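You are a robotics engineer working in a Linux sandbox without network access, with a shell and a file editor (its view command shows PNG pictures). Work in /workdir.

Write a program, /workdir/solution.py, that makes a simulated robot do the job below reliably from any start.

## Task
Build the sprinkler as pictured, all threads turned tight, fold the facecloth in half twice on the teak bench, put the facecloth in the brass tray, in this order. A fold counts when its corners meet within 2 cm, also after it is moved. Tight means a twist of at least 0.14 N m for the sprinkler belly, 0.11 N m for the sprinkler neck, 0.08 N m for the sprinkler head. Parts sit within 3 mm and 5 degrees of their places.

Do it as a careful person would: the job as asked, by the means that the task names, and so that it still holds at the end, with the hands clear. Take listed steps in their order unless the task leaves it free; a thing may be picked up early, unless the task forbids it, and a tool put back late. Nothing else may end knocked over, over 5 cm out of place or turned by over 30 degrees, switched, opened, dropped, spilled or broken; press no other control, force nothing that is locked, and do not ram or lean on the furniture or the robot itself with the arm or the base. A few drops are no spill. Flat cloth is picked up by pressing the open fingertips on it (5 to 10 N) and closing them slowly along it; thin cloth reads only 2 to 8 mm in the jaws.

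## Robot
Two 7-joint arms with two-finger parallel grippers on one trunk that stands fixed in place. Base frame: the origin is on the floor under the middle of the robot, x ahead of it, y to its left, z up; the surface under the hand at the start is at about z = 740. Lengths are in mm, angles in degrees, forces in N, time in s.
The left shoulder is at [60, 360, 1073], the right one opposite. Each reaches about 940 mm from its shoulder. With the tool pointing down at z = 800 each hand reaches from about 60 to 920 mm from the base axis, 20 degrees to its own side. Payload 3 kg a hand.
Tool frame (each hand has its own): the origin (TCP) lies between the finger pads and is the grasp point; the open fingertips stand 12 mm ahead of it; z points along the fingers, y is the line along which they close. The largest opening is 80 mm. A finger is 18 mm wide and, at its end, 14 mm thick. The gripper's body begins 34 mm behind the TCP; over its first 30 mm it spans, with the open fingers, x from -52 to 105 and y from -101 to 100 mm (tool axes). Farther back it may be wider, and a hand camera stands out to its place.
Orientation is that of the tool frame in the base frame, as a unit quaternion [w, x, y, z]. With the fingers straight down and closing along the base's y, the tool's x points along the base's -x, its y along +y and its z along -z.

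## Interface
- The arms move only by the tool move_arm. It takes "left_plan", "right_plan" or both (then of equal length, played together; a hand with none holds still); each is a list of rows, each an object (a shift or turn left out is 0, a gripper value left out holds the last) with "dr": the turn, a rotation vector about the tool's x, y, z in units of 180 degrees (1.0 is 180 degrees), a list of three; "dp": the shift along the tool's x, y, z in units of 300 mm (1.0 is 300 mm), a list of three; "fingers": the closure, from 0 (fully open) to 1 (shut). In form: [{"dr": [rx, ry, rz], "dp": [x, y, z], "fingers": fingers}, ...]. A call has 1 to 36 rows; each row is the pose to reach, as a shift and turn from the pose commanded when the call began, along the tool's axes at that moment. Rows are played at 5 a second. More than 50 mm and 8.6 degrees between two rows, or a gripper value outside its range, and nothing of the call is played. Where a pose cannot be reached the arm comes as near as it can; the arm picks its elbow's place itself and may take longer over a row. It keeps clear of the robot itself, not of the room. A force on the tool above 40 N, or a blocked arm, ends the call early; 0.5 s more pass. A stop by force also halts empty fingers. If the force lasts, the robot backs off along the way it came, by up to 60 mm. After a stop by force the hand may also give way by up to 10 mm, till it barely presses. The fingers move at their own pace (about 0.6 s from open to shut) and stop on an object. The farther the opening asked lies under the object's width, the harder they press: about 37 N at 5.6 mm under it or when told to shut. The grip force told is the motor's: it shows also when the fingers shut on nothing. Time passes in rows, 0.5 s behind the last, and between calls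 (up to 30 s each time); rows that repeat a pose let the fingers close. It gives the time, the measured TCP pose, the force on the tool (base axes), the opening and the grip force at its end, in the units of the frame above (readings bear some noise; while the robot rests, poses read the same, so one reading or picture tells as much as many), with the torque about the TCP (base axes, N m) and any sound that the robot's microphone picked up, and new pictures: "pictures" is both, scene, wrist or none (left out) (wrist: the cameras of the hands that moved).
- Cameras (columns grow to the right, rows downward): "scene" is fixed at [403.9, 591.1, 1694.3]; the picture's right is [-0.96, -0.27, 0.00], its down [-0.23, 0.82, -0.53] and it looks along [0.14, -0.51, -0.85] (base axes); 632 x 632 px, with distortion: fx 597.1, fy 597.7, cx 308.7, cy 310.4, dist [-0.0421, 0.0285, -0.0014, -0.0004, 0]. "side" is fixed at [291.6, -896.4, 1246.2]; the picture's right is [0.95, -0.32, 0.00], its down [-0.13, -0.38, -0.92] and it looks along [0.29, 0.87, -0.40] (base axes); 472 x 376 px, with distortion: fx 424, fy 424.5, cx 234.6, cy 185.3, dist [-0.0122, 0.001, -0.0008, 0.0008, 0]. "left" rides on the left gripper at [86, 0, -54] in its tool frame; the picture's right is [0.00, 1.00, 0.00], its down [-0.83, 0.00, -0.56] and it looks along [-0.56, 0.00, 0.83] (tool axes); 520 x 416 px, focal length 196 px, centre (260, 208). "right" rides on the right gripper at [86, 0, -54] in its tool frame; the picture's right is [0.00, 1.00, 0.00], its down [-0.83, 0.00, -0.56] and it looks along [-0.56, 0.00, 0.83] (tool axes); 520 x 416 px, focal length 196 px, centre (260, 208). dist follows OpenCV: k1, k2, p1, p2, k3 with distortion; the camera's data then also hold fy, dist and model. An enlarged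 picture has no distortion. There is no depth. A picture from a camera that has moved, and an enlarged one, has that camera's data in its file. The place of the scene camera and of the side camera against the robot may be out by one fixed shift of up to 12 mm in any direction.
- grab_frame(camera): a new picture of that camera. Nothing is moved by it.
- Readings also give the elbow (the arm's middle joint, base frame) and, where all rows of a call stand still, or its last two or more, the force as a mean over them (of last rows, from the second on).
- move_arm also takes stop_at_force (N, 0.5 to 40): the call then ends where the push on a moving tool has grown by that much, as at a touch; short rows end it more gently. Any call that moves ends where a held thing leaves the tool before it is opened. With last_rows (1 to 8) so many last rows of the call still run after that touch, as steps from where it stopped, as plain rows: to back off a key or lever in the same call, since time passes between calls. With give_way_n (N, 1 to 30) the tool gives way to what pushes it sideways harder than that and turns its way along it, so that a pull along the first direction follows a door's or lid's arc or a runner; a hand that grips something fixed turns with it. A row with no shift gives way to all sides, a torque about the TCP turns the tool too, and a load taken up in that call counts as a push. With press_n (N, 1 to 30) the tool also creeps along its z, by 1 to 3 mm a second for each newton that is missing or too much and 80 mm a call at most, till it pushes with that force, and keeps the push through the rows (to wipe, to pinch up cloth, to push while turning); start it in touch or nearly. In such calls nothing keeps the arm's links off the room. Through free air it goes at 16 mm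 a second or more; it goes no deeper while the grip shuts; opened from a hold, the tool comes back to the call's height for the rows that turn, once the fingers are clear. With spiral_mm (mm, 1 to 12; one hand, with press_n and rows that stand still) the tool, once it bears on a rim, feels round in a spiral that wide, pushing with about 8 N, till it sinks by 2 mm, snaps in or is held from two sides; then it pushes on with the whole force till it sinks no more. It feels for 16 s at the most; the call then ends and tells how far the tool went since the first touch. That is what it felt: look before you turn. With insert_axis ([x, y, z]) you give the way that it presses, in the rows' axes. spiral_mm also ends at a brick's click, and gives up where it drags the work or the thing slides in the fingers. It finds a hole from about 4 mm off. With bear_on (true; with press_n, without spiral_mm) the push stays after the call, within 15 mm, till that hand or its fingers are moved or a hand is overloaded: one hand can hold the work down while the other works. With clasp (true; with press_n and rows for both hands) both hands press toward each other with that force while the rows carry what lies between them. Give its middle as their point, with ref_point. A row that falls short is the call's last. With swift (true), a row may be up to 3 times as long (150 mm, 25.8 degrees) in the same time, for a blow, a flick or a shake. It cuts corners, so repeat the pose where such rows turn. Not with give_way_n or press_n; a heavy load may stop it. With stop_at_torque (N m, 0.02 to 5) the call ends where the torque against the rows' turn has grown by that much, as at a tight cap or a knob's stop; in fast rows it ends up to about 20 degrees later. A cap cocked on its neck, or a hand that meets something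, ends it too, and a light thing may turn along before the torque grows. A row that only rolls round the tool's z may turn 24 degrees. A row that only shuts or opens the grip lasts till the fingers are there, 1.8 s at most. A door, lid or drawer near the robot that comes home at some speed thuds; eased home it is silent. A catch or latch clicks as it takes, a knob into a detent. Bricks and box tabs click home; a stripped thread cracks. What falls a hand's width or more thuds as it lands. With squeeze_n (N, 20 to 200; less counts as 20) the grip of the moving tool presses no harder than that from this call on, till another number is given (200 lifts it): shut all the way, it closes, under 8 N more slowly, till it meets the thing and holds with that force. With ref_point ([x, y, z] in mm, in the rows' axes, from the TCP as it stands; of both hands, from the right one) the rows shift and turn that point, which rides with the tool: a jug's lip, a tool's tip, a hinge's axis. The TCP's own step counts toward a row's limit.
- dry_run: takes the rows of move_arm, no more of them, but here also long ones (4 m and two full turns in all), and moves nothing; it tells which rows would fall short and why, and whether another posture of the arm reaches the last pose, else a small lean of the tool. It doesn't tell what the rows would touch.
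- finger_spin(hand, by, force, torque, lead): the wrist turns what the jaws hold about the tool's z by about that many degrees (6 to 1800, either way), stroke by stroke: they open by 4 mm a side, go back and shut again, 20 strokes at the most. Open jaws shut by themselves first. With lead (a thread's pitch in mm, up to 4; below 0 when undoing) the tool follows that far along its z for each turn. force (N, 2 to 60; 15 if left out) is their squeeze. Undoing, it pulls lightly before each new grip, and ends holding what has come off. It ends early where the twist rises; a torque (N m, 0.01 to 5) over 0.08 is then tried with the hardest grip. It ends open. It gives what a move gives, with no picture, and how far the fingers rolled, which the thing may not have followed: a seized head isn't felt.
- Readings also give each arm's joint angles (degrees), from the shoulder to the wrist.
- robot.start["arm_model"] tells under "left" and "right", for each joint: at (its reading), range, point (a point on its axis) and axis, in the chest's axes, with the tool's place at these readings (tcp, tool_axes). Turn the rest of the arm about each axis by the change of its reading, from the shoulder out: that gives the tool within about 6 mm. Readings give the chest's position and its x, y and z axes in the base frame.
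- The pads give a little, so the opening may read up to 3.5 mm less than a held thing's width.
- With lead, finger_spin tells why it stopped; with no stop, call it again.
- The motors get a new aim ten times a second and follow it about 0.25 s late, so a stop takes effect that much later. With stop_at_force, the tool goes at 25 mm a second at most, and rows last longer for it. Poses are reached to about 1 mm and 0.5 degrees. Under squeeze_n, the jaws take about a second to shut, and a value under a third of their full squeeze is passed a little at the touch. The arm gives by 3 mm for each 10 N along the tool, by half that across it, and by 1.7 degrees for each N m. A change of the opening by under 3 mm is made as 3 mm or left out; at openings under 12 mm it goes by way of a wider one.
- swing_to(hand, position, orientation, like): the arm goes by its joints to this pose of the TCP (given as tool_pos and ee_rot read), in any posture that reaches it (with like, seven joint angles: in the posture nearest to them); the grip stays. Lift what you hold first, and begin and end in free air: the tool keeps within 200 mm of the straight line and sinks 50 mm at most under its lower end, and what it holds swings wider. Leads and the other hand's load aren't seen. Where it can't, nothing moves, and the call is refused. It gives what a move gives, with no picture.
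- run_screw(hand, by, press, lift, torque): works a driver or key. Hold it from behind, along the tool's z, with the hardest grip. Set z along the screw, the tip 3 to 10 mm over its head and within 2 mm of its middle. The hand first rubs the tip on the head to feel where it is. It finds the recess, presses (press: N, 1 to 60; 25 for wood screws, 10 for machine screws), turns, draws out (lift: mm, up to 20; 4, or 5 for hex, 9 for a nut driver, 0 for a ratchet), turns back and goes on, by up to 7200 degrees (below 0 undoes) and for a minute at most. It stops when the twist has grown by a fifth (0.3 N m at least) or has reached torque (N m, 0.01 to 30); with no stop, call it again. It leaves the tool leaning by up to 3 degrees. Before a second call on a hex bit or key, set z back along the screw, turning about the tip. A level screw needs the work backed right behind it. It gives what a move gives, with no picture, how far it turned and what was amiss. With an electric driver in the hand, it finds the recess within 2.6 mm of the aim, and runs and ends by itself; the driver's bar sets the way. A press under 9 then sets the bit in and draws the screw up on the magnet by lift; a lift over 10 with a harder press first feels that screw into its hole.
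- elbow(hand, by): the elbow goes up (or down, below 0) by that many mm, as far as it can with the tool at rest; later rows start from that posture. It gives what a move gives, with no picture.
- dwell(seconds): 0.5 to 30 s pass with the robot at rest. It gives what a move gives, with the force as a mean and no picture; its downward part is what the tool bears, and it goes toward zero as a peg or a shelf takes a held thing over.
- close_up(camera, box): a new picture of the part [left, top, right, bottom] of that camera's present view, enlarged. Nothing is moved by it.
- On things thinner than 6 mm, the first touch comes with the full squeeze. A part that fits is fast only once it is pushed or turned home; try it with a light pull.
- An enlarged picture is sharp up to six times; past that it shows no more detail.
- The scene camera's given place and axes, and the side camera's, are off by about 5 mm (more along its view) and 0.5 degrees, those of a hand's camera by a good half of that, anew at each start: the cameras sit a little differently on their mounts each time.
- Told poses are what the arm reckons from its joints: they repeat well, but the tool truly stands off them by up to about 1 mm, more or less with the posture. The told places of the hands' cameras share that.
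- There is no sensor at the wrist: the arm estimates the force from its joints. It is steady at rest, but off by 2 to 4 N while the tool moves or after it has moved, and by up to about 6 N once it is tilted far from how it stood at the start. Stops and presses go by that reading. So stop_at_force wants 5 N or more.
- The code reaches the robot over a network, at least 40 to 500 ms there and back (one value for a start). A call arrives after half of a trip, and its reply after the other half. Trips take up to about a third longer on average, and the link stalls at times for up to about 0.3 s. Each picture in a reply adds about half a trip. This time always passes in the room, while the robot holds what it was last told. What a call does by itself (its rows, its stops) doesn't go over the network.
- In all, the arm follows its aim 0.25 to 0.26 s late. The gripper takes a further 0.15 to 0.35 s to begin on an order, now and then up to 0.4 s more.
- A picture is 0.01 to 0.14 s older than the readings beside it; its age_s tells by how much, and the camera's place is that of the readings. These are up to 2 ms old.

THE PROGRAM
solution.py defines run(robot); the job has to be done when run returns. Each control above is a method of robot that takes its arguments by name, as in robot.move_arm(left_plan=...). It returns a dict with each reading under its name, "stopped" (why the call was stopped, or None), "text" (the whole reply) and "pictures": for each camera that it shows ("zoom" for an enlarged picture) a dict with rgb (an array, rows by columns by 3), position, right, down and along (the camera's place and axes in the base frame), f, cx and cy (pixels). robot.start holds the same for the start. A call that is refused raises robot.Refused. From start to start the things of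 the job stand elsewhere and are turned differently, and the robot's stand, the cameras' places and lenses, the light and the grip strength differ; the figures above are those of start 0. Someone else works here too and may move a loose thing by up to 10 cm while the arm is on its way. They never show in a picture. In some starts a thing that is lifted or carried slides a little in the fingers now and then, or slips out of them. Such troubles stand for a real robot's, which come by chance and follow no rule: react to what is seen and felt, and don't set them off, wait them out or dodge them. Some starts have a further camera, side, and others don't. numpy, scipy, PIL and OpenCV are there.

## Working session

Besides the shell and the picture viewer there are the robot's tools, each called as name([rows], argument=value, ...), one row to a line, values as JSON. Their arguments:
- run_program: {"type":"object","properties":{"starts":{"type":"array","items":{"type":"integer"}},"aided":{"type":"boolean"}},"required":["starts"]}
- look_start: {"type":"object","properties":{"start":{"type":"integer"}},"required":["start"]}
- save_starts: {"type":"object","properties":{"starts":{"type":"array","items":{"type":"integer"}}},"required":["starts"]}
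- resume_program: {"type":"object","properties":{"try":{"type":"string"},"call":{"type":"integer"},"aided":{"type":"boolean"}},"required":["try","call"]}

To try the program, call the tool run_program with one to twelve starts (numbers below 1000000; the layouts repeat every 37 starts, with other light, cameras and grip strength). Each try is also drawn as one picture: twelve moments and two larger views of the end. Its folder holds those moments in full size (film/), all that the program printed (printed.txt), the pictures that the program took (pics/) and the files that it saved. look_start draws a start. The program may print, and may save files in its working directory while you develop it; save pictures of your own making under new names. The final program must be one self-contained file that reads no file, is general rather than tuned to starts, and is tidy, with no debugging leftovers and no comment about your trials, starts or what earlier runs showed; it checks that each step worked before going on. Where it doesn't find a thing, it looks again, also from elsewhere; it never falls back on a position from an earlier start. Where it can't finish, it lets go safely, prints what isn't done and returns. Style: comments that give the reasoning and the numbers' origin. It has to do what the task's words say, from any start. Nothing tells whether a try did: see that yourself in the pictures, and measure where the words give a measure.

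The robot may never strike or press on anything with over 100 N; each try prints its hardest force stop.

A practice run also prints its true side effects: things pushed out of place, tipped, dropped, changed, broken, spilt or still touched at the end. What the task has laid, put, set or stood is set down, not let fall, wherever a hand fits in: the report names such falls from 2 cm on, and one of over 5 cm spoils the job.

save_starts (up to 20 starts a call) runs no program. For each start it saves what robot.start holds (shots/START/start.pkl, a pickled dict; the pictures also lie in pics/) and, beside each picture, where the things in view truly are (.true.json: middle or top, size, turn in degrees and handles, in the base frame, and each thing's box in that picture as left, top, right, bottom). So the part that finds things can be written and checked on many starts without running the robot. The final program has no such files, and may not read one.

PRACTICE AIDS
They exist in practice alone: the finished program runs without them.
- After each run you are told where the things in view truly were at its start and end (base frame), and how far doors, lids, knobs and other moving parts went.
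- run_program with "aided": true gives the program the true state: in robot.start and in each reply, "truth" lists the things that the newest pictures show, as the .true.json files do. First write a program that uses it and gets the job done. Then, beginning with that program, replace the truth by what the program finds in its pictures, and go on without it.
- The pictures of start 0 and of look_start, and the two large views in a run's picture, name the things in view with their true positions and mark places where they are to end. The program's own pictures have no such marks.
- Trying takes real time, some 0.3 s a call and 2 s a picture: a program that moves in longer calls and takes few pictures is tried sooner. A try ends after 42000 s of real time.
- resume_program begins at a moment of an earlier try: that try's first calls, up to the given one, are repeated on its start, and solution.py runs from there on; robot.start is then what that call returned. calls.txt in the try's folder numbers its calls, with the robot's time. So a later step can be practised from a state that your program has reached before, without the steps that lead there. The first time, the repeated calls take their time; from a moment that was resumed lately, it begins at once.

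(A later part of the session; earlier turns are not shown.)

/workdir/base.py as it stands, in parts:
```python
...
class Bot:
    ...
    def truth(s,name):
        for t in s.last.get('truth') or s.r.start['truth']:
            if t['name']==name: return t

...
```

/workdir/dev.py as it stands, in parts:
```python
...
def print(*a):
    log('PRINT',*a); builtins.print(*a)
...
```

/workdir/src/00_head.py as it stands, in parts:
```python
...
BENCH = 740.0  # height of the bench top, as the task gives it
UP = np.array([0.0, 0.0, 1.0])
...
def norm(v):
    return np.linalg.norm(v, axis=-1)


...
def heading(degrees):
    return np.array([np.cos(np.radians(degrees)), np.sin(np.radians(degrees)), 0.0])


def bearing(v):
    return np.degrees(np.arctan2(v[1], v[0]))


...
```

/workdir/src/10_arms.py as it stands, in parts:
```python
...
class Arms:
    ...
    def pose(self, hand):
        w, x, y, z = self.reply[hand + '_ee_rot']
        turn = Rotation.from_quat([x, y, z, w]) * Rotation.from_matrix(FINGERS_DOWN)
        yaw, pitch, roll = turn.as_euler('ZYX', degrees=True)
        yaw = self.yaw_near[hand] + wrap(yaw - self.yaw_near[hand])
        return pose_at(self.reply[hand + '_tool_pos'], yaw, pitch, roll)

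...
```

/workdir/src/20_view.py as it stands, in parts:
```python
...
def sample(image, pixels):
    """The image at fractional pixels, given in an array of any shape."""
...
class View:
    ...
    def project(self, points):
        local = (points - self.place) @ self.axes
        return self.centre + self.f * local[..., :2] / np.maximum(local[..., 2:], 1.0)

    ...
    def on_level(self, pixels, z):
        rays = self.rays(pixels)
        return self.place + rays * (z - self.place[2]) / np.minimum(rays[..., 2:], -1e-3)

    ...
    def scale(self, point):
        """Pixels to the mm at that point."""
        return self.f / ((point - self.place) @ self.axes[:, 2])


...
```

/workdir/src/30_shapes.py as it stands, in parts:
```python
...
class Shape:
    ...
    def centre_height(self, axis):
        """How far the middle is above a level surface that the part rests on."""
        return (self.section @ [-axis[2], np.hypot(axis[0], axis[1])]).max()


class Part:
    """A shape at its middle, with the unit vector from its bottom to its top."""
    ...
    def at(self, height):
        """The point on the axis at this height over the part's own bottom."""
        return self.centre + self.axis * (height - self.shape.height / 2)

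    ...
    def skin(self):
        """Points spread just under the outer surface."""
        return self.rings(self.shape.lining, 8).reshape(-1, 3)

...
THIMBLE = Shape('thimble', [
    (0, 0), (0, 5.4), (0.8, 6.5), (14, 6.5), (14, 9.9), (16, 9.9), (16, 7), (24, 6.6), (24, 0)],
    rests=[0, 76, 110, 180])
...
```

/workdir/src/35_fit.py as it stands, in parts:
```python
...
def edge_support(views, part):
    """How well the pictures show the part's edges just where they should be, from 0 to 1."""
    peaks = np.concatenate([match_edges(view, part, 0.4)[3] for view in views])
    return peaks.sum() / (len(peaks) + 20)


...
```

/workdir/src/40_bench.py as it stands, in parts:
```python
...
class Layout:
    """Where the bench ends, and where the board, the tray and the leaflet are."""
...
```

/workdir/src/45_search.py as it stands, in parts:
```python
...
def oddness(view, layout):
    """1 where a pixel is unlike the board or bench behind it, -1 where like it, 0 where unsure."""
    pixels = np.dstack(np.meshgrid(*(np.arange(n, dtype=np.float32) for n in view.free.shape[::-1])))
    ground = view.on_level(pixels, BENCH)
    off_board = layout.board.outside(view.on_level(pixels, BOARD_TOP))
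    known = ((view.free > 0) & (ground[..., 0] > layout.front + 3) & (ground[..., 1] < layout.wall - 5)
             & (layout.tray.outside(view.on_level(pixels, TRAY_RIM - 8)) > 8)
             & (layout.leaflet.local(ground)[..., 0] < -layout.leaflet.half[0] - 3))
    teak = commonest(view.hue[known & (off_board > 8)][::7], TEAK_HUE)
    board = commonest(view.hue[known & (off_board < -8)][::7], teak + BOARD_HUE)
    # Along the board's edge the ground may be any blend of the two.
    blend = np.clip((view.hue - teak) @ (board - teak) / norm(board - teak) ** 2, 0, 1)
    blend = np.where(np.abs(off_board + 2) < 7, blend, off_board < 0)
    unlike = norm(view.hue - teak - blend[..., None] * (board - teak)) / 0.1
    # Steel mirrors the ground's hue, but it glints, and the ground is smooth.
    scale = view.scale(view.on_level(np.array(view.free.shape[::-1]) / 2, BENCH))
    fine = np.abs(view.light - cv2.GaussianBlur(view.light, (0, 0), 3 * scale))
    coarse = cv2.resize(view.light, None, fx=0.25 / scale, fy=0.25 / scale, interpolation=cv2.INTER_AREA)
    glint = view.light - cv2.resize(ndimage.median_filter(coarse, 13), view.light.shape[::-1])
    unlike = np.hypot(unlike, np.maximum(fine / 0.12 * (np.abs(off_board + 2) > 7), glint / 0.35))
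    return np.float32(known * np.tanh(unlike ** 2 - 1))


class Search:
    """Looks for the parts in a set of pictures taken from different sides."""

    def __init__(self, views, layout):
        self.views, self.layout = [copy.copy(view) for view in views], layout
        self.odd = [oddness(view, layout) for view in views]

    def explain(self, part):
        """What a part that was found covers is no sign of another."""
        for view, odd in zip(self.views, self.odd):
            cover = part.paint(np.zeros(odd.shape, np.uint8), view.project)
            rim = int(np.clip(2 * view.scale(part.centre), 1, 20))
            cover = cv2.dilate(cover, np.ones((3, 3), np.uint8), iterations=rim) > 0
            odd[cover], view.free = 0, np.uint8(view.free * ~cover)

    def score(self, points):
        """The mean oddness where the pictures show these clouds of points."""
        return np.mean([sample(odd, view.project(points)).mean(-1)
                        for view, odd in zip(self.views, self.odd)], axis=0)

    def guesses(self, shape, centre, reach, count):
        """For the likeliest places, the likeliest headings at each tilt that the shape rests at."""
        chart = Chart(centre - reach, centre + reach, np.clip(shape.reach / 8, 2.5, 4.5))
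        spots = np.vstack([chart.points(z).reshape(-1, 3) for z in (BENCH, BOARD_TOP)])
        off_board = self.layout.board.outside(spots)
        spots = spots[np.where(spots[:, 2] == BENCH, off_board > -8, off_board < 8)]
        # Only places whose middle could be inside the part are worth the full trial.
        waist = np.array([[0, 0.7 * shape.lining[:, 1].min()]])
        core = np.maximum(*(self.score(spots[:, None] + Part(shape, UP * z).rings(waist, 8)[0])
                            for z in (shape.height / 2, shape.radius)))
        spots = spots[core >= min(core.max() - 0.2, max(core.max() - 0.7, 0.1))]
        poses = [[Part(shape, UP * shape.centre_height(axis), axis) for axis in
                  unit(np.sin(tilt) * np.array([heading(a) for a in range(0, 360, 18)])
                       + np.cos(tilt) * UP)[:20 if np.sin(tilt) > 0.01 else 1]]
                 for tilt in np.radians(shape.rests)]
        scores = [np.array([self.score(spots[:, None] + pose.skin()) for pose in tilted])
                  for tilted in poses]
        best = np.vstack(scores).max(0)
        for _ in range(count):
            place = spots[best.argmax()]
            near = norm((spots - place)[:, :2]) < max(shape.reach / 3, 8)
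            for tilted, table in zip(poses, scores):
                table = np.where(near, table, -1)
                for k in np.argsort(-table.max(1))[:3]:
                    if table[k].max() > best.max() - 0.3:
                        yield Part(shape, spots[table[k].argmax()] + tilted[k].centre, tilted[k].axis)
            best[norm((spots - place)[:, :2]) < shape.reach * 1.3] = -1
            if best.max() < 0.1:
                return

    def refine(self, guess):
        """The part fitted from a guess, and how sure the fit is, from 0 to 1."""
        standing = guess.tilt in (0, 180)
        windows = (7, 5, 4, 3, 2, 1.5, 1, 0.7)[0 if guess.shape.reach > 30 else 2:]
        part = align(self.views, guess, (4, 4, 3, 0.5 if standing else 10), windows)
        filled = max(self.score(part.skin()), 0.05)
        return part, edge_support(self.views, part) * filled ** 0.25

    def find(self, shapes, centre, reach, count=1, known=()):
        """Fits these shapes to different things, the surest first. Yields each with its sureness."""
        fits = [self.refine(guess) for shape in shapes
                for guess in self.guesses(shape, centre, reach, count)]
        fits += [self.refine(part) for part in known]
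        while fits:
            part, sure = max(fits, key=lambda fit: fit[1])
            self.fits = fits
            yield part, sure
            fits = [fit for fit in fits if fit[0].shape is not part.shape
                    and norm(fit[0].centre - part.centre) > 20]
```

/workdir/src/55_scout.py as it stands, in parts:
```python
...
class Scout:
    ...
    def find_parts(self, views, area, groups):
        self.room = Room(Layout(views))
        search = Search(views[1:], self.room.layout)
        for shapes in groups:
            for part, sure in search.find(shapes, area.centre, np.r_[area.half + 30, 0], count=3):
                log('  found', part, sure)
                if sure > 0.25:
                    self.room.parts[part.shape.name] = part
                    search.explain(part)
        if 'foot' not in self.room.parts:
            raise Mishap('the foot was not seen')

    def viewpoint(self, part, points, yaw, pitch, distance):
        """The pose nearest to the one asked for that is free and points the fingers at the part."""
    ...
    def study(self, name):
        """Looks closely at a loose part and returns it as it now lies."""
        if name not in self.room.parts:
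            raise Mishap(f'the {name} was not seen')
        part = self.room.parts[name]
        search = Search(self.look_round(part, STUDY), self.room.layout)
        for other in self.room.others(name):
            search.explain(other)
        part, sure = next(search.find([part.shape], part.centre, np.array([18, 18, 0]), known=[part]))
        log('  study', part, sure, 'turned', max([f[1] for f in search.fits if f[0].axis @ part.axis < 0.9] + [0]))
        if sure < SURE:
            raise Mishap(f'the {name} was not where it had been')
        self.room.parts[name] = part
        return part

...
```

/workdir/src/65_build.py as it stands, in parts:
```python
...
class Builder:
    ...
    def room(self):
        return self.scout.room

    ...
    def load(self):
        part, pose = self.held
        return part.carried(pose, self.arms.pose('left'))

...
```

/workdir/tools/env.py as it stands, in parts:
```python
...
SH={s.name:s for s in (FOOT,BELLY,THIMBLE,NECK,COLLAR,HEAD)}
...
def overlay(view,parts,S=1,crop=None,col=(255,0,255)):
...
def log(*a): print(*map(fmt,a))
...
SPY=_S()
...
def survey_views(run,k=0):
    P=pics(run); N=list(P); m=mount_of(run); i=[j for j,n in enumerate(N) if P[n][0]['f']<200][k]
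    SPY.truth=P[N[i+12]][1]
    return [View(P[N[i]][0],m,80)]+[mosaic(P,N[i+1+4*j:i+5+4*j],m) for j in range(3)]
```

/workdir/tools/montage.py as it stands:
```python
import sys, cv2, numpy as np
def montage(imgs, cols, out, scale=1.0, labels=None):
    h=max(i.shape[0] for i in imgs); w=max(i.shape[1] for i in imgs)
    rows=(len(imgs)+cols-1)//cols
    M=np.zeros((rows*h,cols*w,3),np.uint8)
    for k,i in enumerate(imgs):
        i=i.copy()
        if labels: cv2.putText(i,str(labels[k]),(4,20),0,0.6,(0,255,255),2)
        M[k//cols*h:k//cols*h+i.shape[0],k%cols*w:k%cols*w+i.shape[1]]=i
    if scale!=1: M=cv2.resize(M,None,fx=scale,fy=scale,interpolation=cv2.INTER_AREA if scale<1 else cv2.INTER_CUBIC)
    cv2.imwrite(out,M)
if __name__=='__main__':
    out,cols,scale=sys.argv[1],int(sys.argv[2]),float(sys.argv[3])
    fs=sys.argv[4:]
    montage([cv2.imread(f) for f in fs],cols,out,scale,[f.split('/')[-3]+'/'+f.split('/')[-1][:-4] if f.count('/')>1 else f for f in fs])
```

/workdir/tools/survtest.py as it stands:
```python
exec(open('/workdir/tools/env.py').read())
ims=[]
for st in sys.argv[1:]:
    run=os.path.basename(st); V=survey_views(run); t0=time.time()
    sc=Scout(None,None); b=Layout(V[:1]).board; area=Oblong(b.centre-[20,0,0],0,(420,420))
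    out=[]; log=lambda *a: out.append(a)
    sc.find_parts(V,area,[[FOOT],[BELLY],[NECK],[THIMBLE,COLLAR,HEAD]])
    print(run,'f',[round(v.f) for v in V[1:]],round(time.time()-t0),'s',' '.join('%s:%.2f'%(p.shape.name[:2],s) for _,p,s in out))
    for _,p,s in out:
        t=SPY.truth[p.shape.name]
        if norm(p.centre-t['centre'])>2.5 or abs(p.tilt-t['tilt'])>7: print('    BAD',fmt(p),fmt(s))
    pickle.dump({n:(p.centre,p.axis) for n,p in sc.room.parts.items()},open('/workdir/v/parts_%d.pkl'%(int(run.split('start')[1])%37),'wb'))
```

```bash
cd /workdir && for s in 27 7 3 4; do echo == $s; grep -v "found" runs/023_start$s/log.txt | cut -c1-200; grep "found thimble" runs/023_start$s/log.txt | cut -c1-200; done
```

```text
== 27
  46 #33   mount [0.12 1.5 -6.1] [-0.23 0.13 0.07] foot[473 288 769] t0 az-35 err[-0.97 -0.17 -0]/0 0.69
  68 #42   study belly[585 361 786] t0 az-26 err[-1 -0.43 -0.17]/0 0.55 turned 0.29
  73 #46   check belly [0.17 0.31 0] 0.47
  82 #49   took belly 19.7 [0.17 -0.34 0.17 0.09 0.11 0.04]
  96 #55   stack foot[473 288 769] t0 az-12 err[-1.1 -0.24 0.08]/0 [-0.37 -0.18 -0.13] [0.44 0.45]
  96 #56   in hand [-0.71 0.3 -0.03] 0.21 0.45
 102 #59   inserted belly [-0.06 -0.46 -0.8 -0.07 0.08 -0.08] [1 -2.1 2.6]
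 113 #67     twist [-0.1 -0.14 0 -0.12 -0.11 -0.06] 853.1
 126 #73     stroke [0.6 -0.2 -2.2 -240.6 -0.2 0.39] 19.7 -0.05
 140 #79     stroke [0.1 -0.3 -2.7 -240.7 -0.52 0.21] 19.7 -0.05
 153 #85     stroke [-0.2 -0.4 -4.1 -240.6 -0.32 0.37] 19.7 -0.07
 166 #91     stroke [-0.8 0.3 -7 -240.6 -0.07 0.31] 19.7 -0.07
 187 #104     twist [0.09 0.13 0.07 0.12 0.14 0.26] 846.4
 187 #104     tight 0.22 [-1 0.1 -7.2 -240.1 -0.04 0.19]
 207 #116   inspect belly[474 289 816] t0 az-77 err[-1.1 -0.74 0.14]/0 0.55 [1.1 1.5 0.07]
 207 #116 PRINT Sprinkler: the thimble was not seen.
 229 #137 PRINT Sprinkler: the thimble was not seen.
 253 #155 PRINT Sprinkler: the thimble was not seen.
 276 #173 PRINT Sprinkler: the thimble was not seen.
 276 #173 RESULT False
== 7
  37 #34   mount [3.4 -0.17 0.31] [-0.09 0.05 -0.02] foot[630 218 769] t0 az-83 err[-0.21 -0.62 0]/0 0.69
  56 #43   study belly[617 306 776] t99 az24 err[0.79 -0.71 -0.13]/99 0.58 turned 0.32
  56 #44   turn [[612.3 304.3 776.6 -156.1 -36 0] 57 62.5] [494 492.5 771 -73 62.5 0]
  67 #48   check belly [-0.21 0.1 0.04] 0.52
  74 #51   took belly 55.6 [0.63 0.01 -0.21 -0.19 0.06 -0.03]
  83 #55   set down [0.3 0.1 0.6 -0.69 -0.25 -0.71] 55.6
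 101 #67   study belly[494 492 776] t0 az-107 err[0.15 -0.36 -0.08]/0 0.5 turned 0.27
 104 #72   check belly [0.06 0.21 -0.02] 0.41
 112 #75   took belly 19.2 [-0.12 -0.26 0.08 0.09 0.16 0.02]
 124 #80   stack foot[630 219 769] t0 az145 err[-0.09 -0.46 0.14]/0 [-0.33 -0.43 0.1] [0.48 0.43]
 124 #81   in hand [0.57 0.67 -1.1] 0.32 0.46
 128 #84   inserted belly [0.09 -0.44 -1.5 0.13 -0.14 0.34] [1.1 -0.8 0.1]
 137 #92     twist [-0.08 -0.16 -0.18 -0.06 -0.26 -0.2] 852.9
 149 #98     stroke [1.3 0.5 -2 -240.3 0.11 -0.42] 19.2 -0.17
 160 #104     stroke [0 0.2 -2.9 -240.3 0.09 -0.3] 19.2 0
 171 #110     stroke [0.2 0 -4.2 -240.3 -0.12 -0.46] 19.2 -0.07
 182 #116     stroke [0.2 -0.5 -6.6 -240.3 -0.02 -0.32] 19.2 0.06
 198 #129     twist [0.21 0.35 0.28 0.05 0.38 0.25] 846.4
 198 #129     tight 0.41 [2.6 -0.9 -7.5 -239.8 0.2 -0.28]
 215 #141   inspect belly[635 218 816] t2 az-179 err[-1.3 -1.1 -0.47]/0 0.34 [4.8 -0.62 -0.61]
 215 #141 PRINT Sprinkler: the thimble was not seen.
 230 #162 PRINT Sprinkler: the thimble was not seen.
 246 #180 PRINT Sprinkler: the thimble was not seen.
 263 #198 PRINT Sprinkler: the thimble was not seen.
 263 #198 RESULT False
 230 #162   found thimble[348 68 750] t74 az85 err[-38.3 -304.7 -11.9]/0 0.18
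== 3
  42 #34   mount [-0.11 1.1 2] [0.02 -0.03 -0.06] foot[574 223 769] t0 az-126 err[0.22 0.77 0]/0 0.7
  63 #43   study belly[661 302 776] t98 az-28 err[0.55 0.86 -0.06]/99 0.59 turned 0.3
  63 #44   turn [[656.2 304.2 776.7 -27.7 0 0] 57 0] [527.4 526.7 768.9 -70.9 0 0]
  71 #48   check belly [0.03 0 0.06] 0.49
  79 #51   took belly 55.8 [-0.37 -0.36 -0.67 -0.39 -0.11 0.03]
  86 #55   set down [0.32 -0.28 -2.2 -0.25 0.12 -0.23] 55.8
 104 #67   study belly[530 522 766] t98 az-71 err[-0.04 0.42 -0.08]/99 0.5 turned 0.27
 104 #68   turn [[530.3 521.4 770.2 -70.9 60 0] 57 -38.4] [527.6 526.1 776.5 -70.9 -38.4 0]
 116 #72   check belly [0.28 -0.25 -0.03] 0.5
 124 #75   took belly 55.8 [0.37 -0.07 0.65 -0.32 0.04 -0.06]
 125 #76    ! [stopped in row 2 (left hand): the held thing left the tool; the commanded pose is now the measured one]
 125 #76 PRINT Sprinkler: stopped in row 2 (left hand): the held thing left the tool; the commanded pose is now the measured one.
 170 #106   study belly[529 523 766] t98 az-71 err[-0.3 0.05 -0.14]/99 0.5 turned 0.27
 170 #107   turn [[529.1 522 770.1 -70.5 60 0] 57 -38.4] [527.6 526.1 776.5 -70.9 -38.4 0]
 179 #111   check belly [0.55 -0.21 -0.01] 0.51
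 188 #114   took belly 55.8 [0.62 -0.7 -0.59 -0.18 -0.17 -0.07]
 196 #118   set down [-0.68 0.09 3.2 0.01 -0.13 -0.03] 55.5
 215 #130   study belly[529 520 776] t0 az-141 err[0.18 0.33 -0.03]/0 0.5 turned 0.26
 219 #135   check belly [-0.1 0.26 -0.05] 0.44
 227 #138   took belly 19.2 [-0.04 0.5 -0.27 -0.28 -0.39 -0.14]
 240 #143   stack foot[574 222 769] t0 az-107 err[0.3 0.4 0.26]/0 [-0.84 -1.3 0.89] [0.45 0.42]
 240 #144   in hand [0.65 -0.45 -0.05] 0.77 0.45
 245 #147   inserted belly [-0.2 0.4 -1 -0.13 0.29 -0.35] [-2.6 0.6 -0.2]
 254 #155     twist [0.09 0.17 0 0.1 -0.11 0.07] 852.8
 266 #161     stroke [-0.4 -1.3 -1.2 -240.4 -0.08 0.23] 19.2 0.01
 278 #167     stroke [-0.5 -0.9 -2.6 -240.4 -0.44 0.28] 19.2 -0.15
 290 #173     stroke [0.1 -1.3 -4.2 -240.6 -0.22 0.32] 19.2 -0.04
 302 #179     stroke [-0.8 1.2 -7.1 -240.6 -0.46 0.4] 19.8 0.02
 320 #192     twist [0.19 0.29 0.08 0.34 0.23 0.29] 846.3
 320 #192     tight 0.18 [0.6 -0.7 -7.2 -239.7 -0.1 0.34]
 338 #204   inspect belly[576 223 816] t0 az-125 err[0.42 0.61 0.19]/0 0.58 [2.1 0.21 -0.07]
 338 #204 PRINT Sprinkler: the thimble was not seen.
 356 #225 PRINT Sprinkler: the thimble was not seen.
 375 #243 PRINT Sprinkler: the thimble was not seen.
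 375 #243 RESULT False
  42 #34   found thimble[405 69 751] t110 az-90 err[-30.5 -283.7 -11.5]/0 0.05
 144 #97   found thimble[405 71 751] t111 az-91 err[-30.9 -281.6 -11.2]/0 0.05
 375 #243   found thimble[431 55 750] t111 az-127 err[-6.1 -297.5 -11.7]/0 0.17
== 4
  38 #34   mount [1.1 3.7 4.1] [-0.07 0.13 0.05] foot[493 117 769] t0 az-162 err[0.97 0.2 -0]/0 0.69
  58 #43   study belly[500 198 776] t98 az-33 err[1 -0.66 -0.02]/99 0.58 turned 0.3
  58 #44   turn [[499.6 198.6 782.1 -33.2 40 0] 57 -43.3] [479.9 501 779.4 79.2 -43.3 0]
  66 #48   check belly [-0.08 0.26 0.09] 0.58
  74 #51   took belly 55.2 [-0.33 0.81 -0.26 -0.28 0.15 -0.24]
  83 #55   set down [0.44 -0.22 0.26 0.28 0.06 -0.22] 55.2
 100 #67   study belly[481 497 776] t0 az-12 err[0.76 0.02 -0.3]/0 0.54 turned 0.3
 104 #72   check belly [0.01 -0.38 0.11] 0.52
 112 #75   took belly 19.6 [0.07 1.1 -0.2 -0.01 0.31 -0.1]
 122 #80   stack foot[493 117 769] t0 az-121 err[0.77 0.38 0.24]/0 [-0.26 0.67 0.08] [0.46 0.42]
 122 #81   in hand [1.3 2.3 0.81] 2 0.44
 126 #84   inserted belly [0.03 -0.08 4.1 -0.15 -0.1 -0.06] [-1.1 0.5 -0.2]
 127 #85 PRINT Sprinkler: the belly did not go in.
 137 #89   set down [0.11 0.2 -0.3 0.13 0.16 0.03] 19.6
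 154 #110 PRINT Sprinkler: the belly was not seen.
 194 #137   study belly[482 506 776] t0 az-167 err[0.82 -0.52 -0.24]/0 0.5 turned 0.27
 198 #142   check belly [-0.2 -0.18 0.1] 0.52
 206 #145   took belly 19.6 [-0.19 0.02 0.24 -0.1 0.3 0.16]
 216 #150   stack foot[493 117 769] t0 az-72 err[0.73 0.25 0.29]/0 [-0.27 0.53 -0.8] [0.43 0.41]
 216 #151   in hand [0.46 0.52 0.45] 0.72 0.34
 221 #154   inserted belly [-0.23 -1.3 -0.33 -0.29 -0.16 0.03] [-0.8 -0.2 -1.2]
 230 #162     twist [-0.04 -0.06 0.11 -0.03 -0.03 -0.05] 852.8
 242 #168     stroke [1.4 -1 -0.6 -240.2 1.1 0.01] 19.6 -0.05
 254 #174     stroke [1.1 0 -3.3 -240.1 0.4 -0.37] 19.6 0.03
 266 #180     stroke [0.4 -0.2 -4.1 -240.4 -0.07 -0.04] 19.6 0.05
 278 #186     stroke [0.8 -0.4 -7 -240 0.27 -0.03] 19.6 0.26
 294 #199     twist [0.56 0.44 0.07 0.64 0.22 0.44] 846.2
 294 #199     tight 0.41 [1.5 -1.1 -7.5 -239.6 0.5 0.1]
 312 #211   inspect belly[498 116 819] t3 az178 err[-1.1 0.09 2.5]/0 0.32 [5.1 -1.2 2.2]
 326 #221   study thimble[353 147 752] t0 az30 err[1.2 -0.25 0.37]/0 0.5 turned 0.3
 332 #226   check thimble [-0.06 0.01 -0.06] 0.53
 339 #229   took thimble 12.4 [0.43 -0.66 -0.37 -0.16 -0.11 -0]
 349 #234   stack foot[499 116 801] t0 az-151 err[0.44 -0.33 0.36]/0 [6.7 -1.6 0.08] [0.6 0.58]
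 349 #235   in hand [0.74 0.53 1.6] 0.74 0.46
 354 #238   inserted thimble [-0.44 -0.47 13.6 -0.2 0.22 -0.13] [-3.5 -0.7 0.6]
 355 #239 PRINT Sprinkler: the thimble did not go in.
 367 #243   set down [-0.04 0.38 -0.16 -0.12 0 0.17] 12.4
 409 #274   study thimble[483 507 752] t0 az139 err[0.64 -0.33 0.48]/0 0.59 turned 0.29
 414 #279   check thimble [-0.19 0.12 -0.13] 0.6
 422 #282   took thimble 12.4 [0.26 -0.16 0.02 0.17 -0.1 -0.05]
 432 #287   stack foot[500 116 801] t0 az-144 err[0.6 -0.12 0.25]/0 [-0.03 0.8 0.68] [0.6 0.56]
 432 #288   in hand [0.94 -0.09 -1.3] 1 0.52
 436 #291   inserted thimble [0.2 -0.38 13.3 -0.08 0.1 0.06] [0.1 -0.3 -2.1]
 437 #292 PRINT Sprinkler: the thimble did not go in.
 437 #292 RESULT False
  38 #34   found thimble[352 147 752] t0 az164 err[0.29 -0.24 0.43]/0 0.48
 154 #110   found thimble[353 147 753] t0 az47 err[1.2 -0.5 0.53]/0 0.54
 172 #128   found thimble[353 147 753] t0 az-101 err[1.2 -0.31 1.1]/0 0.51
 385 #264   found thimble[484 507 751] t0 az166 err[1.9 0.3 -0.79]/0 0.53
```

```bash
cd /workdir && cat > tools/t1.py <<'EOF'
exec(open('/workdir/tools/env.py').read())
rows=[]
for run in ['023_start27','023_start7','023_start3']:
    V=survey_views(run); L=Layout(V); t=SPY.truth['thimble']; p=Part(THIMBLE,t['centre'])
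    S=Search(V[1:],L); row=[]
    print(run,S.score(p.skin()),S.refine(p)[1],edge_support(S.views,S.refine(p)[0]),[round(v.scale(p.centre),1) for v in V[1:]])
    for v,o in zip(S.views,S.odd):
        c=v.project(p.centre).astype(int); r=int(30*v.scale(p.centre))
        M=np.array([[1,0,r-c[0]],[0,1,r-c[1]]])*220/(2*r)
        row.append(cv2.warpAffine(v.rgb[:,:,::-1],M,(220,220),flags=cv2.INTER_CUBIC))
        row.append(cv2.cvtColor(np.uint8(cv2.warpAffine(o,M,(220,220))*127+128),cv2.COLOR_GRAY2BGR))
    rows.append(np.hstack(row))
cv2.imwrite('v/a.png',np.vstack(rows))
EOF
python3 tools/t1.py
```

```text
023_start27 0.47853103 0.3999547 0.49328756 [np.float64(2.0), np.float64(1.9), np.float64(2.0)]
023_start7 -0.11592665 0.26820856 0.5671921 [np.float64(2.2), np.float64(2.2), np.float64(2.2)]
023_start3 0.6552024 0.45569488 0.51009655 [np.float64(2.1), np.float64(2.1), np.float64(2.1)]
```

View /workdir/v/a.png

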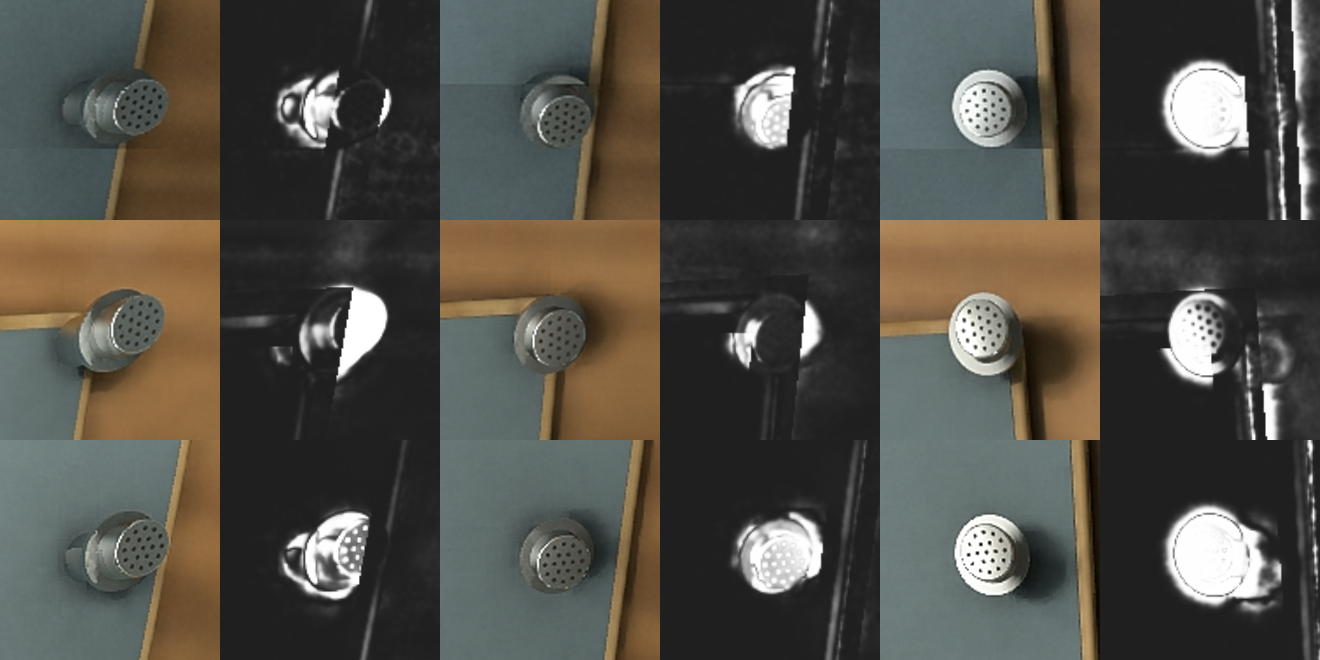

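```bash
cd /workdir && python3 - <<'EOF'
import re
s=open('src/45_search.py').read()
old=s[s.index("    # Steel mirrors the ground's hue"):s.index("class Search:")]
new='''    # Steel mirrors the ground's hue, but it glints, and its brightness changes every way, where
    # the grain and the board's edges run straight along one of the board's axes.
    scale = view.scale(view.on_level(np.array(view.free.shape[::-1]) / 2, BENCH))
    changes = [sample(view.light, view.project(ground + way)) - sample(view.light, view.project(ground - way))
               for way in layout.board.axes]
    busy = np.minimum(*(cv2.GaussianBlur(np.abs(change), (0, 0), 1.2 * scale) for change in changes))
    coarse = cv2.resize(view.light, None, fx=0.25 / scale, fy=0.25 / scale, interpolation=cv2.INTER_AREA)
    glint = view.light - cv2.resize(ndimage.median_filter(coarse, 13), view.light.shape[::-1])
    unlike = np.hypot(unlike, np.maximum(busy / 0.08, glint / 0.35))
    return np.float32(known * np.tanh(unlike ** 2 - 1))


'''
s=s.replace(old,new)
old=s[s.index("    def find(self"):]
new='''    def find(self, shapes, centre, reach, count=1, known=()):
        """The best fit of any of these shapes within reach of a place, and its sureness."""
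        guesses = [guess for shape in shapes for guess in self.guesses(shape, centre, reach, count)]
        self.fits = [self.refine(guess) for guess in [*guesses, *known]]
        return max(self.fits, key=lambda fit: fit[1])
'''
s=s.replace(old,new)
open('src/45_search.py','w').write(s)
s=open('src/55_scout.py').read()
old=s[s.index("        for shapes in groups:"):s.index("        if 'foot' not in")]
new='''        for shapes in groups:
            while shapes:
                part, sure = search.find(shapes, area.centre, np.r_[area.half + 30, 0], count=2)
                log('  found', part, sure)
                if sure < 0.25:
                    break
                self.room.parts[part.shape.name] = part
                search.explain(part)
                shapes = [shape for shape in shapes if shape is not part.shape]
'''
s=s.replace(old,new)
s=s.replace("next(search.find([part.shape], part.centre, np.array([18, 18, 0]), known=[part]))","search.find([part.shape], part.centre, np.array([18, 18, 0]), known=[part])")
open('src/55_scout.py','w').write(s)
EOF
python3 tools/t1.py; time (ls -d runs/022* runs/023* | xargs -n8 -P2 python3 tools/survtest.py)
```

```text
023_start27 0.7971727 0.46861345 0.49328756 [np.float64(2.0), np.float64(1.9), np.float64(2.0)]
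023_start7 0.71138763 0.5206441 0.5671921 [np.float64(2.2), np.float64(2.2), np.float64(2.2)]
023_start3 0.88605237 0.4955798 0.51009655 [np.float64(2.1), np.float64(2.1), np.float64(2.1)]
022_start113 f [679, 679, 679] 8 s fo:0.70 be:0.56 ne:0.24 he:0.65 co:0.42 th:0.43
    BAD neck[656 235 763] t89 az159 err[-3.6 -0.6 2]/96 0.24
    BAD collar[613 241 764] t94 az-2 err[215.7 -108.2 8.9]/0 0.42
    BAD thimble[665 234 761] t103 az-10 err[271 -160 -0.76]/0 0.43
022_start119 f [679, 679, 679] 7 s fo:0.71 be:0.63 ne:0.60 co:0.67 he:0.64 th:0.60
022_start120 f [679, 679, 679] 8 s fo:0.70 be:0.35 ne:0.59 co:0.57 he:0.50 th:0.42
    BAD belly[682 213 779] t70 az-175 err[-15.1 0.51 3.5]/99 0.35
022_start122 f [679, 679, 679] 7 s fo:0.73 be:0.54 ne:0.62 co:0.70 he:0.55 th:0.38
022_start124 f [679, 679, 679] 8 s fo:0.69 be:0.57 ne:0.62 co:0.71 he:0.64 th:0.42
022_start125 f [679, 679, 679] 8 s fo:0.67 be:0.46 ne:0.56 he:0.61 co:0.58 th:0.33
022_start126 f [679, 636, 679] 8 s fo:0.70 be:0.59 ne:0.60 co:0.68 th:0.51 he:0.48
022_start129 f [679, 679, 679] 8 s fo:0.72 be:0.62 ne:0.25 he:0.66 co:0.41 th:0.41
    BAD neck[590 226 762] t94 az-2 err[-8.2 -1.6 1.2]/96 0.25
    BAD collar[548 229 765] t92 az-1 err[213.4 -146 15.3]/23 0.41
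    BAD thimble[603 226 761] t102 az-5 err[179.5 -40.9 -1.1]/0 0.41
022_start134 f [679, 679, 679] 8 s fo:0.72 be:0.60 ne:0.60 co:0.68 he:0.55 th:0.26
    BAD thimble[279 269 749] t105 az-89 err[-3.7 1.7 -0.39]/76 0.26
022_start146 f [679, 679, 679] 7 s fo:0.71 be:0.52 ne:0.59 he:0.56 co:0.55 th:0.34
023_start14 f [679, 679, 679] 7 s fo:0.70 be:0.48 ne:0.58 he:0.62 co:0.59 th:0.35
023_start26 f [679, 636, 679] 8 s fo:0.73 be:0.59 ne:0.59 he:0.67 co:0.62 th:0.54
023_start27 f [679, 679, 679] 7 s fo:0.69 be:0.56 ne:0.56 co:0.68 he:0.56 th:0.47
023_start3 f [679, 679, 679] 9 s fo:0.69 be:0.54 ne:0.48 he:0.65 co:0.61 th:0.50
    BAD belly[661 303 776] t99 az-28 err[1.1 2.2 -0.48]/99 0.54
    BAD neck[514 323 762] t94 az-156 err[0.19 2.6 1]/96 0.48
023_start4 f [679, 679, 679] 8 s fo:0.68 be:0.62 ne:0.61 co:0.63 th:0.58 he:0.54
023_start7 f [679, 679, 679] 8 s fo:0.66 be:0.59 ne:0.31 co:0.69 he:0.64 th:0.52
    BAD neck[543 270 760] t95 az-36 err[3.1 3.3 -0.53]/96 0.31
real	1m6.218s
user	2m8.956s
sys	0m0.945s
```

View /workdir/v/a.png

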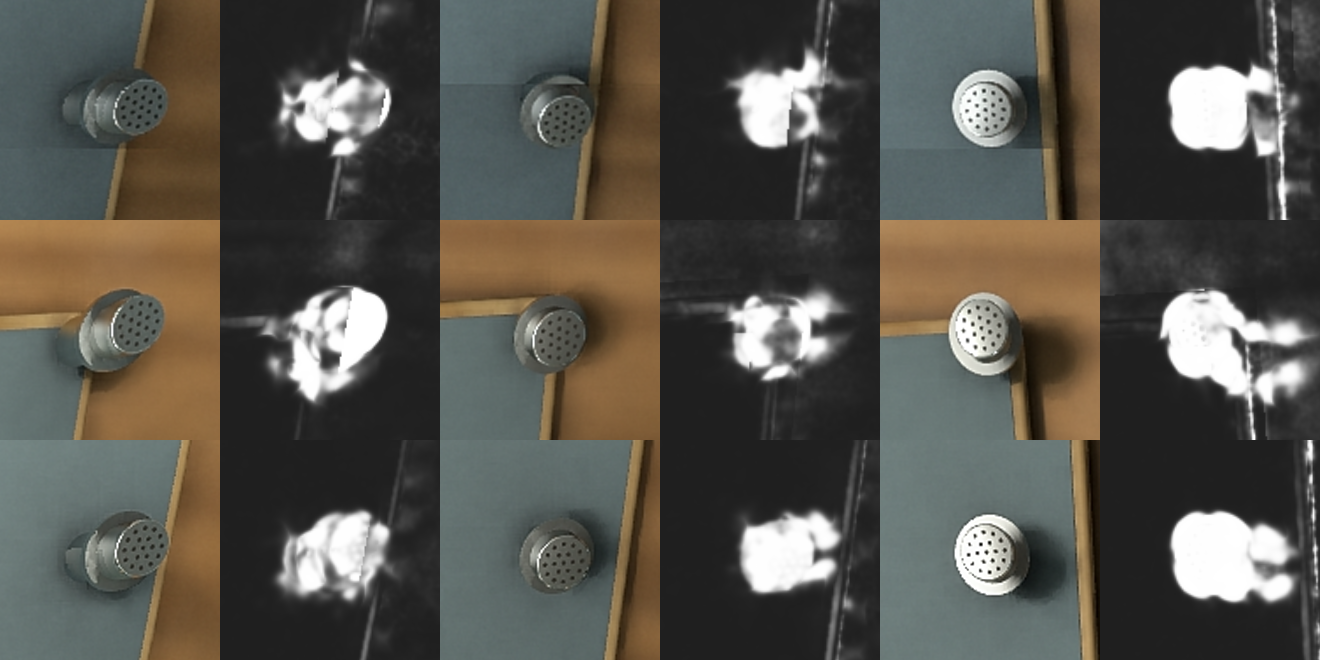

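```bash
cd /workdir && python3 - <<'EOF'
s=open('src/45_search.py').read()
old=s[s.index("    def find(self"):]
new='''    def neighbours(self, part):
        """A lying part slid, swung and turned end for end: where a fit may have gone astray."""
        along = heading(bearing(part.axis))
        slide = part.shape.reach / 7
        for k in (-2, -1, 1, 2):
            yield Part(part.shape, part.centre + k * slide * along, part.axis)
        for k, swing in itertools.product((-1, 0, 1), (-9, 9, 180)):
            axis = Rotation.from_euler('z', swing, degrees=True).apply(part.axis)
            yield Part(part.shape, part.centre + k * slide * along, axis)
        for tilt in np.radians(part.shape.rests):
            axis = np.sin(tilt) * along + np.cos(tilt) * UP
            lift = part.shape.centre_height(axis) - part.shape.centre_height(part.axis)
            for k in (-2, 0, 2):
                yield Part(part.shape, part.centre + k * slide * along + lift * UP, axis)

    def find(self, shapes, centre, reach, count=1, known=()):
        """The best fit of any of these shapes within reach of a place, and its sureness."""
        guesses = [guess for shape in shapes for guess in self.guesses(shape, centre, reach, count)]
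        self.fits = [self.refine(guess) for guess in [*guesses, *known]]
        best = max(self.fits, key=lambda fit: fit[1])
        while best[0].tilt > 6:
            fits = [self.refine(guess) for guess in self.neighbours(best[0])]
            self.fits += fits
            better = max(fits, key=lambda fit: fit[1])
            if better[1] < best[1] + 0.01:
                break
            best = better
        return best
'''
s=s.replace(old,new)
s=s.replace("standing = guess.tilt in (0, 180)","standing = min(guess.tilt, 180 - guess.tilt) < 0.1")
open('src/45_search.py','w').write(s)
EOF
time (ls -d runs/022* runs/023* | xargs -n8 -P2 python3 tools/survtest.py)
```

```text
022_start113 f [679, 679, 679] 9 s fo:0.70 be:0.56 ne:0.57 he:0.65 co:0.65 th:0.43
022_start119 f [679, 679, 679] 9 s fo:0.71 be:0.63 ne:0.60 co:0.67 he:0.64 th:0.60
022_start120 f [679, 679, 679] 11 s fo:0.70 be:0.40 ne:0.60 co:0.57 he:0.50 th:0.42
    BAD belly[683 214 780] t57 az173 err[-13.8 1.8 4.2]/99 0.4
022_start122 f [679, 679, 679] 10 s fo:0.73 be:0.54 ne:0.62 co:0.70 he:0.55 th:0.40
022_start124 f [679, 679, 679] 9 s fo:0.69 be:0.57 ne:0.62 co:0.71 he:0.64 th:0.42
022_start125 f [679, 679, 679] 9 s fo:0.67 be:0.46 ne:0.56 he:0.61 co:0.58 th:0.33
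022_start126 f [679, 636, 679] 9 s fo:0.70 be:0.59 ne:0.60 co:0.68 th:0.51 he:0.48
022_start129 f [679, 679, 679] 10 s fo:0.72 be:0.62 ne:0.57 he:0.66 co:0.55 th:0.49
022_start134 f [679, 679, 679] 10 s fo:0.72 be:0.60 ne:0.60 co:0.68 he:0.55 th:0.30
    BAD thimble[279 268 746] t78 az-90 err[-3.7 0.62 -3.1]/76 0.3
022_start146 f [679, 679, 679] 11 s fo:0.71 be:0.52 ne:0.59 he:0.56 co:0.55 th:0.40
023_start14 f [679, 679, 679] 9 s fo:0.70 be:0.48 ne:0.58 he:0.62 co:0.59 th:0.35
023_start26 f [679, 636, 679] 10 s fo:0.73 be:0.59 ne:0.59 he:0.67 co:0.62 th:0.54
023_start27 f [679, 679, 679] 7 s fo:0.69 be:0.56 ne:0.56 co:0.68 he:0.56 th:0.47
023_start3 f [679, 679, 679] 12 s fo:0.69 be:0.54 ne:0.63 he:0.65 co:0.63 th:0.50
    BAD belly[661 303 776] t99 az-28 err[1.1 2.2 -0.48]/99 0.54
023_start4 f [679, 679, 679] 9 s fo:0.68 be:0.62 ne:0.61 co:0.63 th:0.58 he:0.54
023_start7 f [679, 679, 679] 9 s fo:0.66 be:0.59 ne:0.58 co:0.69 he:0.64 th:0.52
real	1m19.845s
user	2m36.519s
sys	0m1.014s
```

```bash
cd /workdir && cat > tools/t2.py <<'EOF'
exec(open('/workdir/tools/env.py').read())
rows=[]
for run,n,lay in [('022_start120','belly',9),('022_start134','thimble',23)]:
    V=survey_views(run); L=Layout(V); t=SPY.truth[n]; c,a=pickle.load(open(f'v/parts_{lay}.pkl','rb'))[n]; p=Part(SH[n],c,a)
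    S=Search(V[1:],L); row=[]
    for v in S.views: row.append(overlay(v,[p],2,400))
    rows.append(np.hstack(row)); print(t['centre'],L.leaflet.centre,L.board.centre)
cv2.imwrite('v/a.png',np.vstack(rows))
EOF
python3 tools/t2.py
```

```text
[697.0, 212.0, 776.0] [853.  73. 745.] [589.  207.5 750. ]
[283.0, 267.0, 749.0] [673.  228.5 745. ] [444.  355.5 750. ]
```

View /workdir/v/a.png

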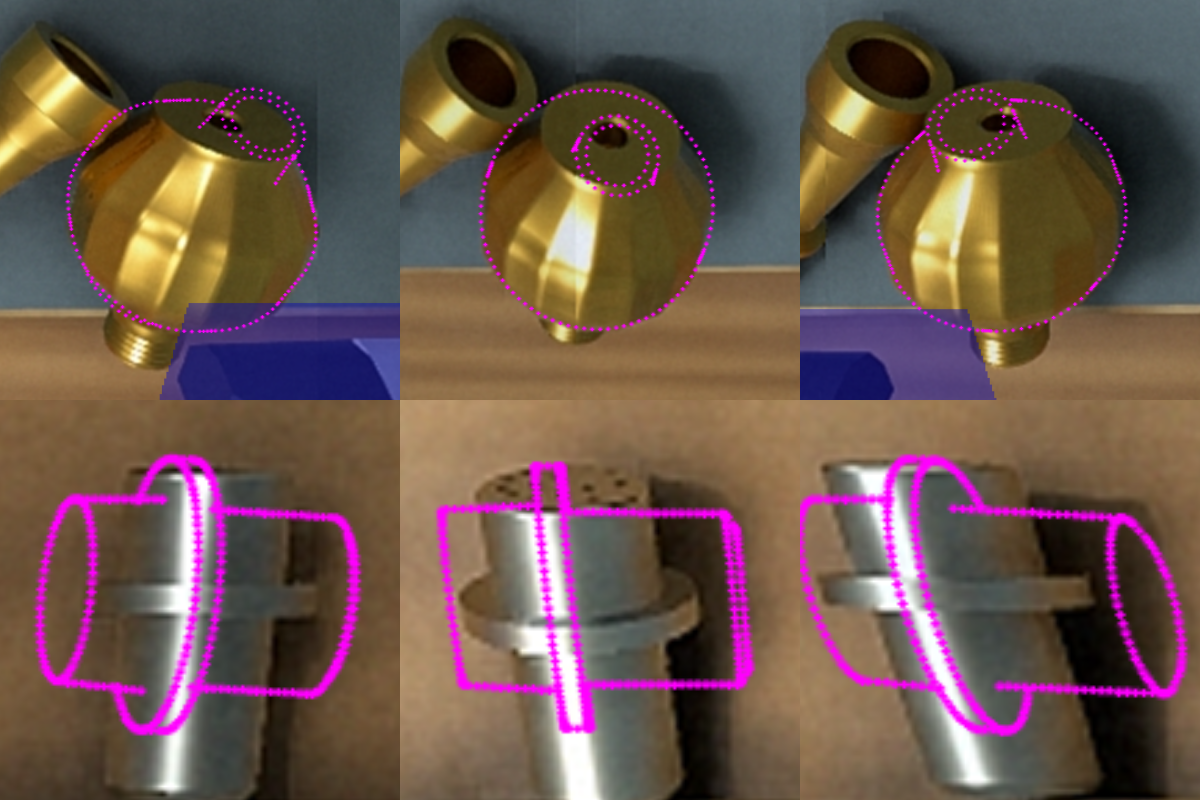

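```bash
cd /workdir && python3 - <<'EOF'
s=open('src/45_search.py').read()
old=s[s.index("                table = np.where(near, table, -1)"):s.index("            best[norm((spots - place)")]
new='''                for pose, row in zip(tilted, np.where(near, table, -1)):
                    if row.max() > best.max() - 0.2:
                        yield Part(shape, spots[row.argmax()] + pose.centre, pose.axis)
'''
s=s.replace(old,new)
s=s.replace('"""For the likeliest places, the likeliest headings at each tilt that the shape rests at."""','"""The likeliest places, each with the tilts and headings that the shape could lie at there."""')
s=s.replace("range(0, 360, 18)","range(0, 360, 20)").replace("[:20 if np.sin","[:18 if np.sin")
old=s[s.index("        for tilt in np.radians(part.shape.rests):\n            axis = np.sin(tilt) * along"):s.index("    def find(self")]
s=s.replace(old,"\n")
open('src/45_search.py','w').write(s)
EOF
time (ls -d runs/022* runs/023* | xargs -n8 -P2 python3 tools/survtest.py)
```

```text
022_start113 f [679, 679, 679] 19 s fo:0.70 be:0.56 ne:0.57 he:0.65 co:0.65 th:0.43
022_start119 f [679, 679, 679] 18 s fo:0.71 be:0.62 ne:0.60 co:0.67 he:0.64 th:0.60
022_start120 f [679, 679, 679] 19 s fo:0.70 be:0.55 ne:0.60 co:0.57 he:0.50 th:0.42
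022_start122 f [679, 679, 679] 18 s fo:0.73 be:0.54 ne:0.62 co:0.70 he:0.55 th:0.40
022_start124 f [679, 679, 679] 19 s fo:0.69 be:0.57 ne:0.62 co:0.71 he:0.64 th:0.42
022_start125 f [679, 679, 679] 18 s fo:0.67 be:0.46 ne:0.56 he:0.61 co:0.58 th:0.33
022_start126 f [679, 636, 679] 19 s fo:0.70 be:0.59 ne:0.59 co:0.68 th:0.51 he:0.48
022_start129 f [679, 679, 679] 17 s fo:0.72 be:0.62 ne:0.57 he:0.66 co:0.55 th:0.49
022_start134 f [679, 679, 679] 19 s fo:0.72 be:0.60 ne:0.60 co:0.68 he:0.55 th:0.40
    BAD thimble[283 271 751] t79 az179 err[0.48 3.9 2.1]/76 0.4
022_start146 f [679, 679, 679] 18 s fo:0.71 be:0.52 ne:0.59 he:0.56 co:0.56 th:0.40
023_start14 f [679, 679, 679] 18 s fo:0.70 be:0.48 ne:0.58 he:0.62 co:0.59 th:0.34
023_start26 f [679, 636, 679] 18 s fo:0.73 be:0.59 ne:0.58 he:0.67 co:0.62 th:0.54
023_start27 f [679, 679, 679] 16 s fo:0.69 be:0.56 ne:0.56 co:0.68 he:0.56 th:0.47
023_start3 f [679, 679, 679] 21 s fo:0.69 be:0.54 ne:0.63 he:0.65 co:0.62 th:0.50
023_start4 f [679, 679, 679] 19 s fo:0.68 be:0.62 ne:0.61 co:0.63 th:0.58 he:0.54
023_start7 f [679, 679, 679] 18 s fo:0.66 be:0.59 ne:0.58 co:0.69 he:0.64 th:0.52
real	2m29.748s
user	4m54.176s
sys	0m0.981s
```

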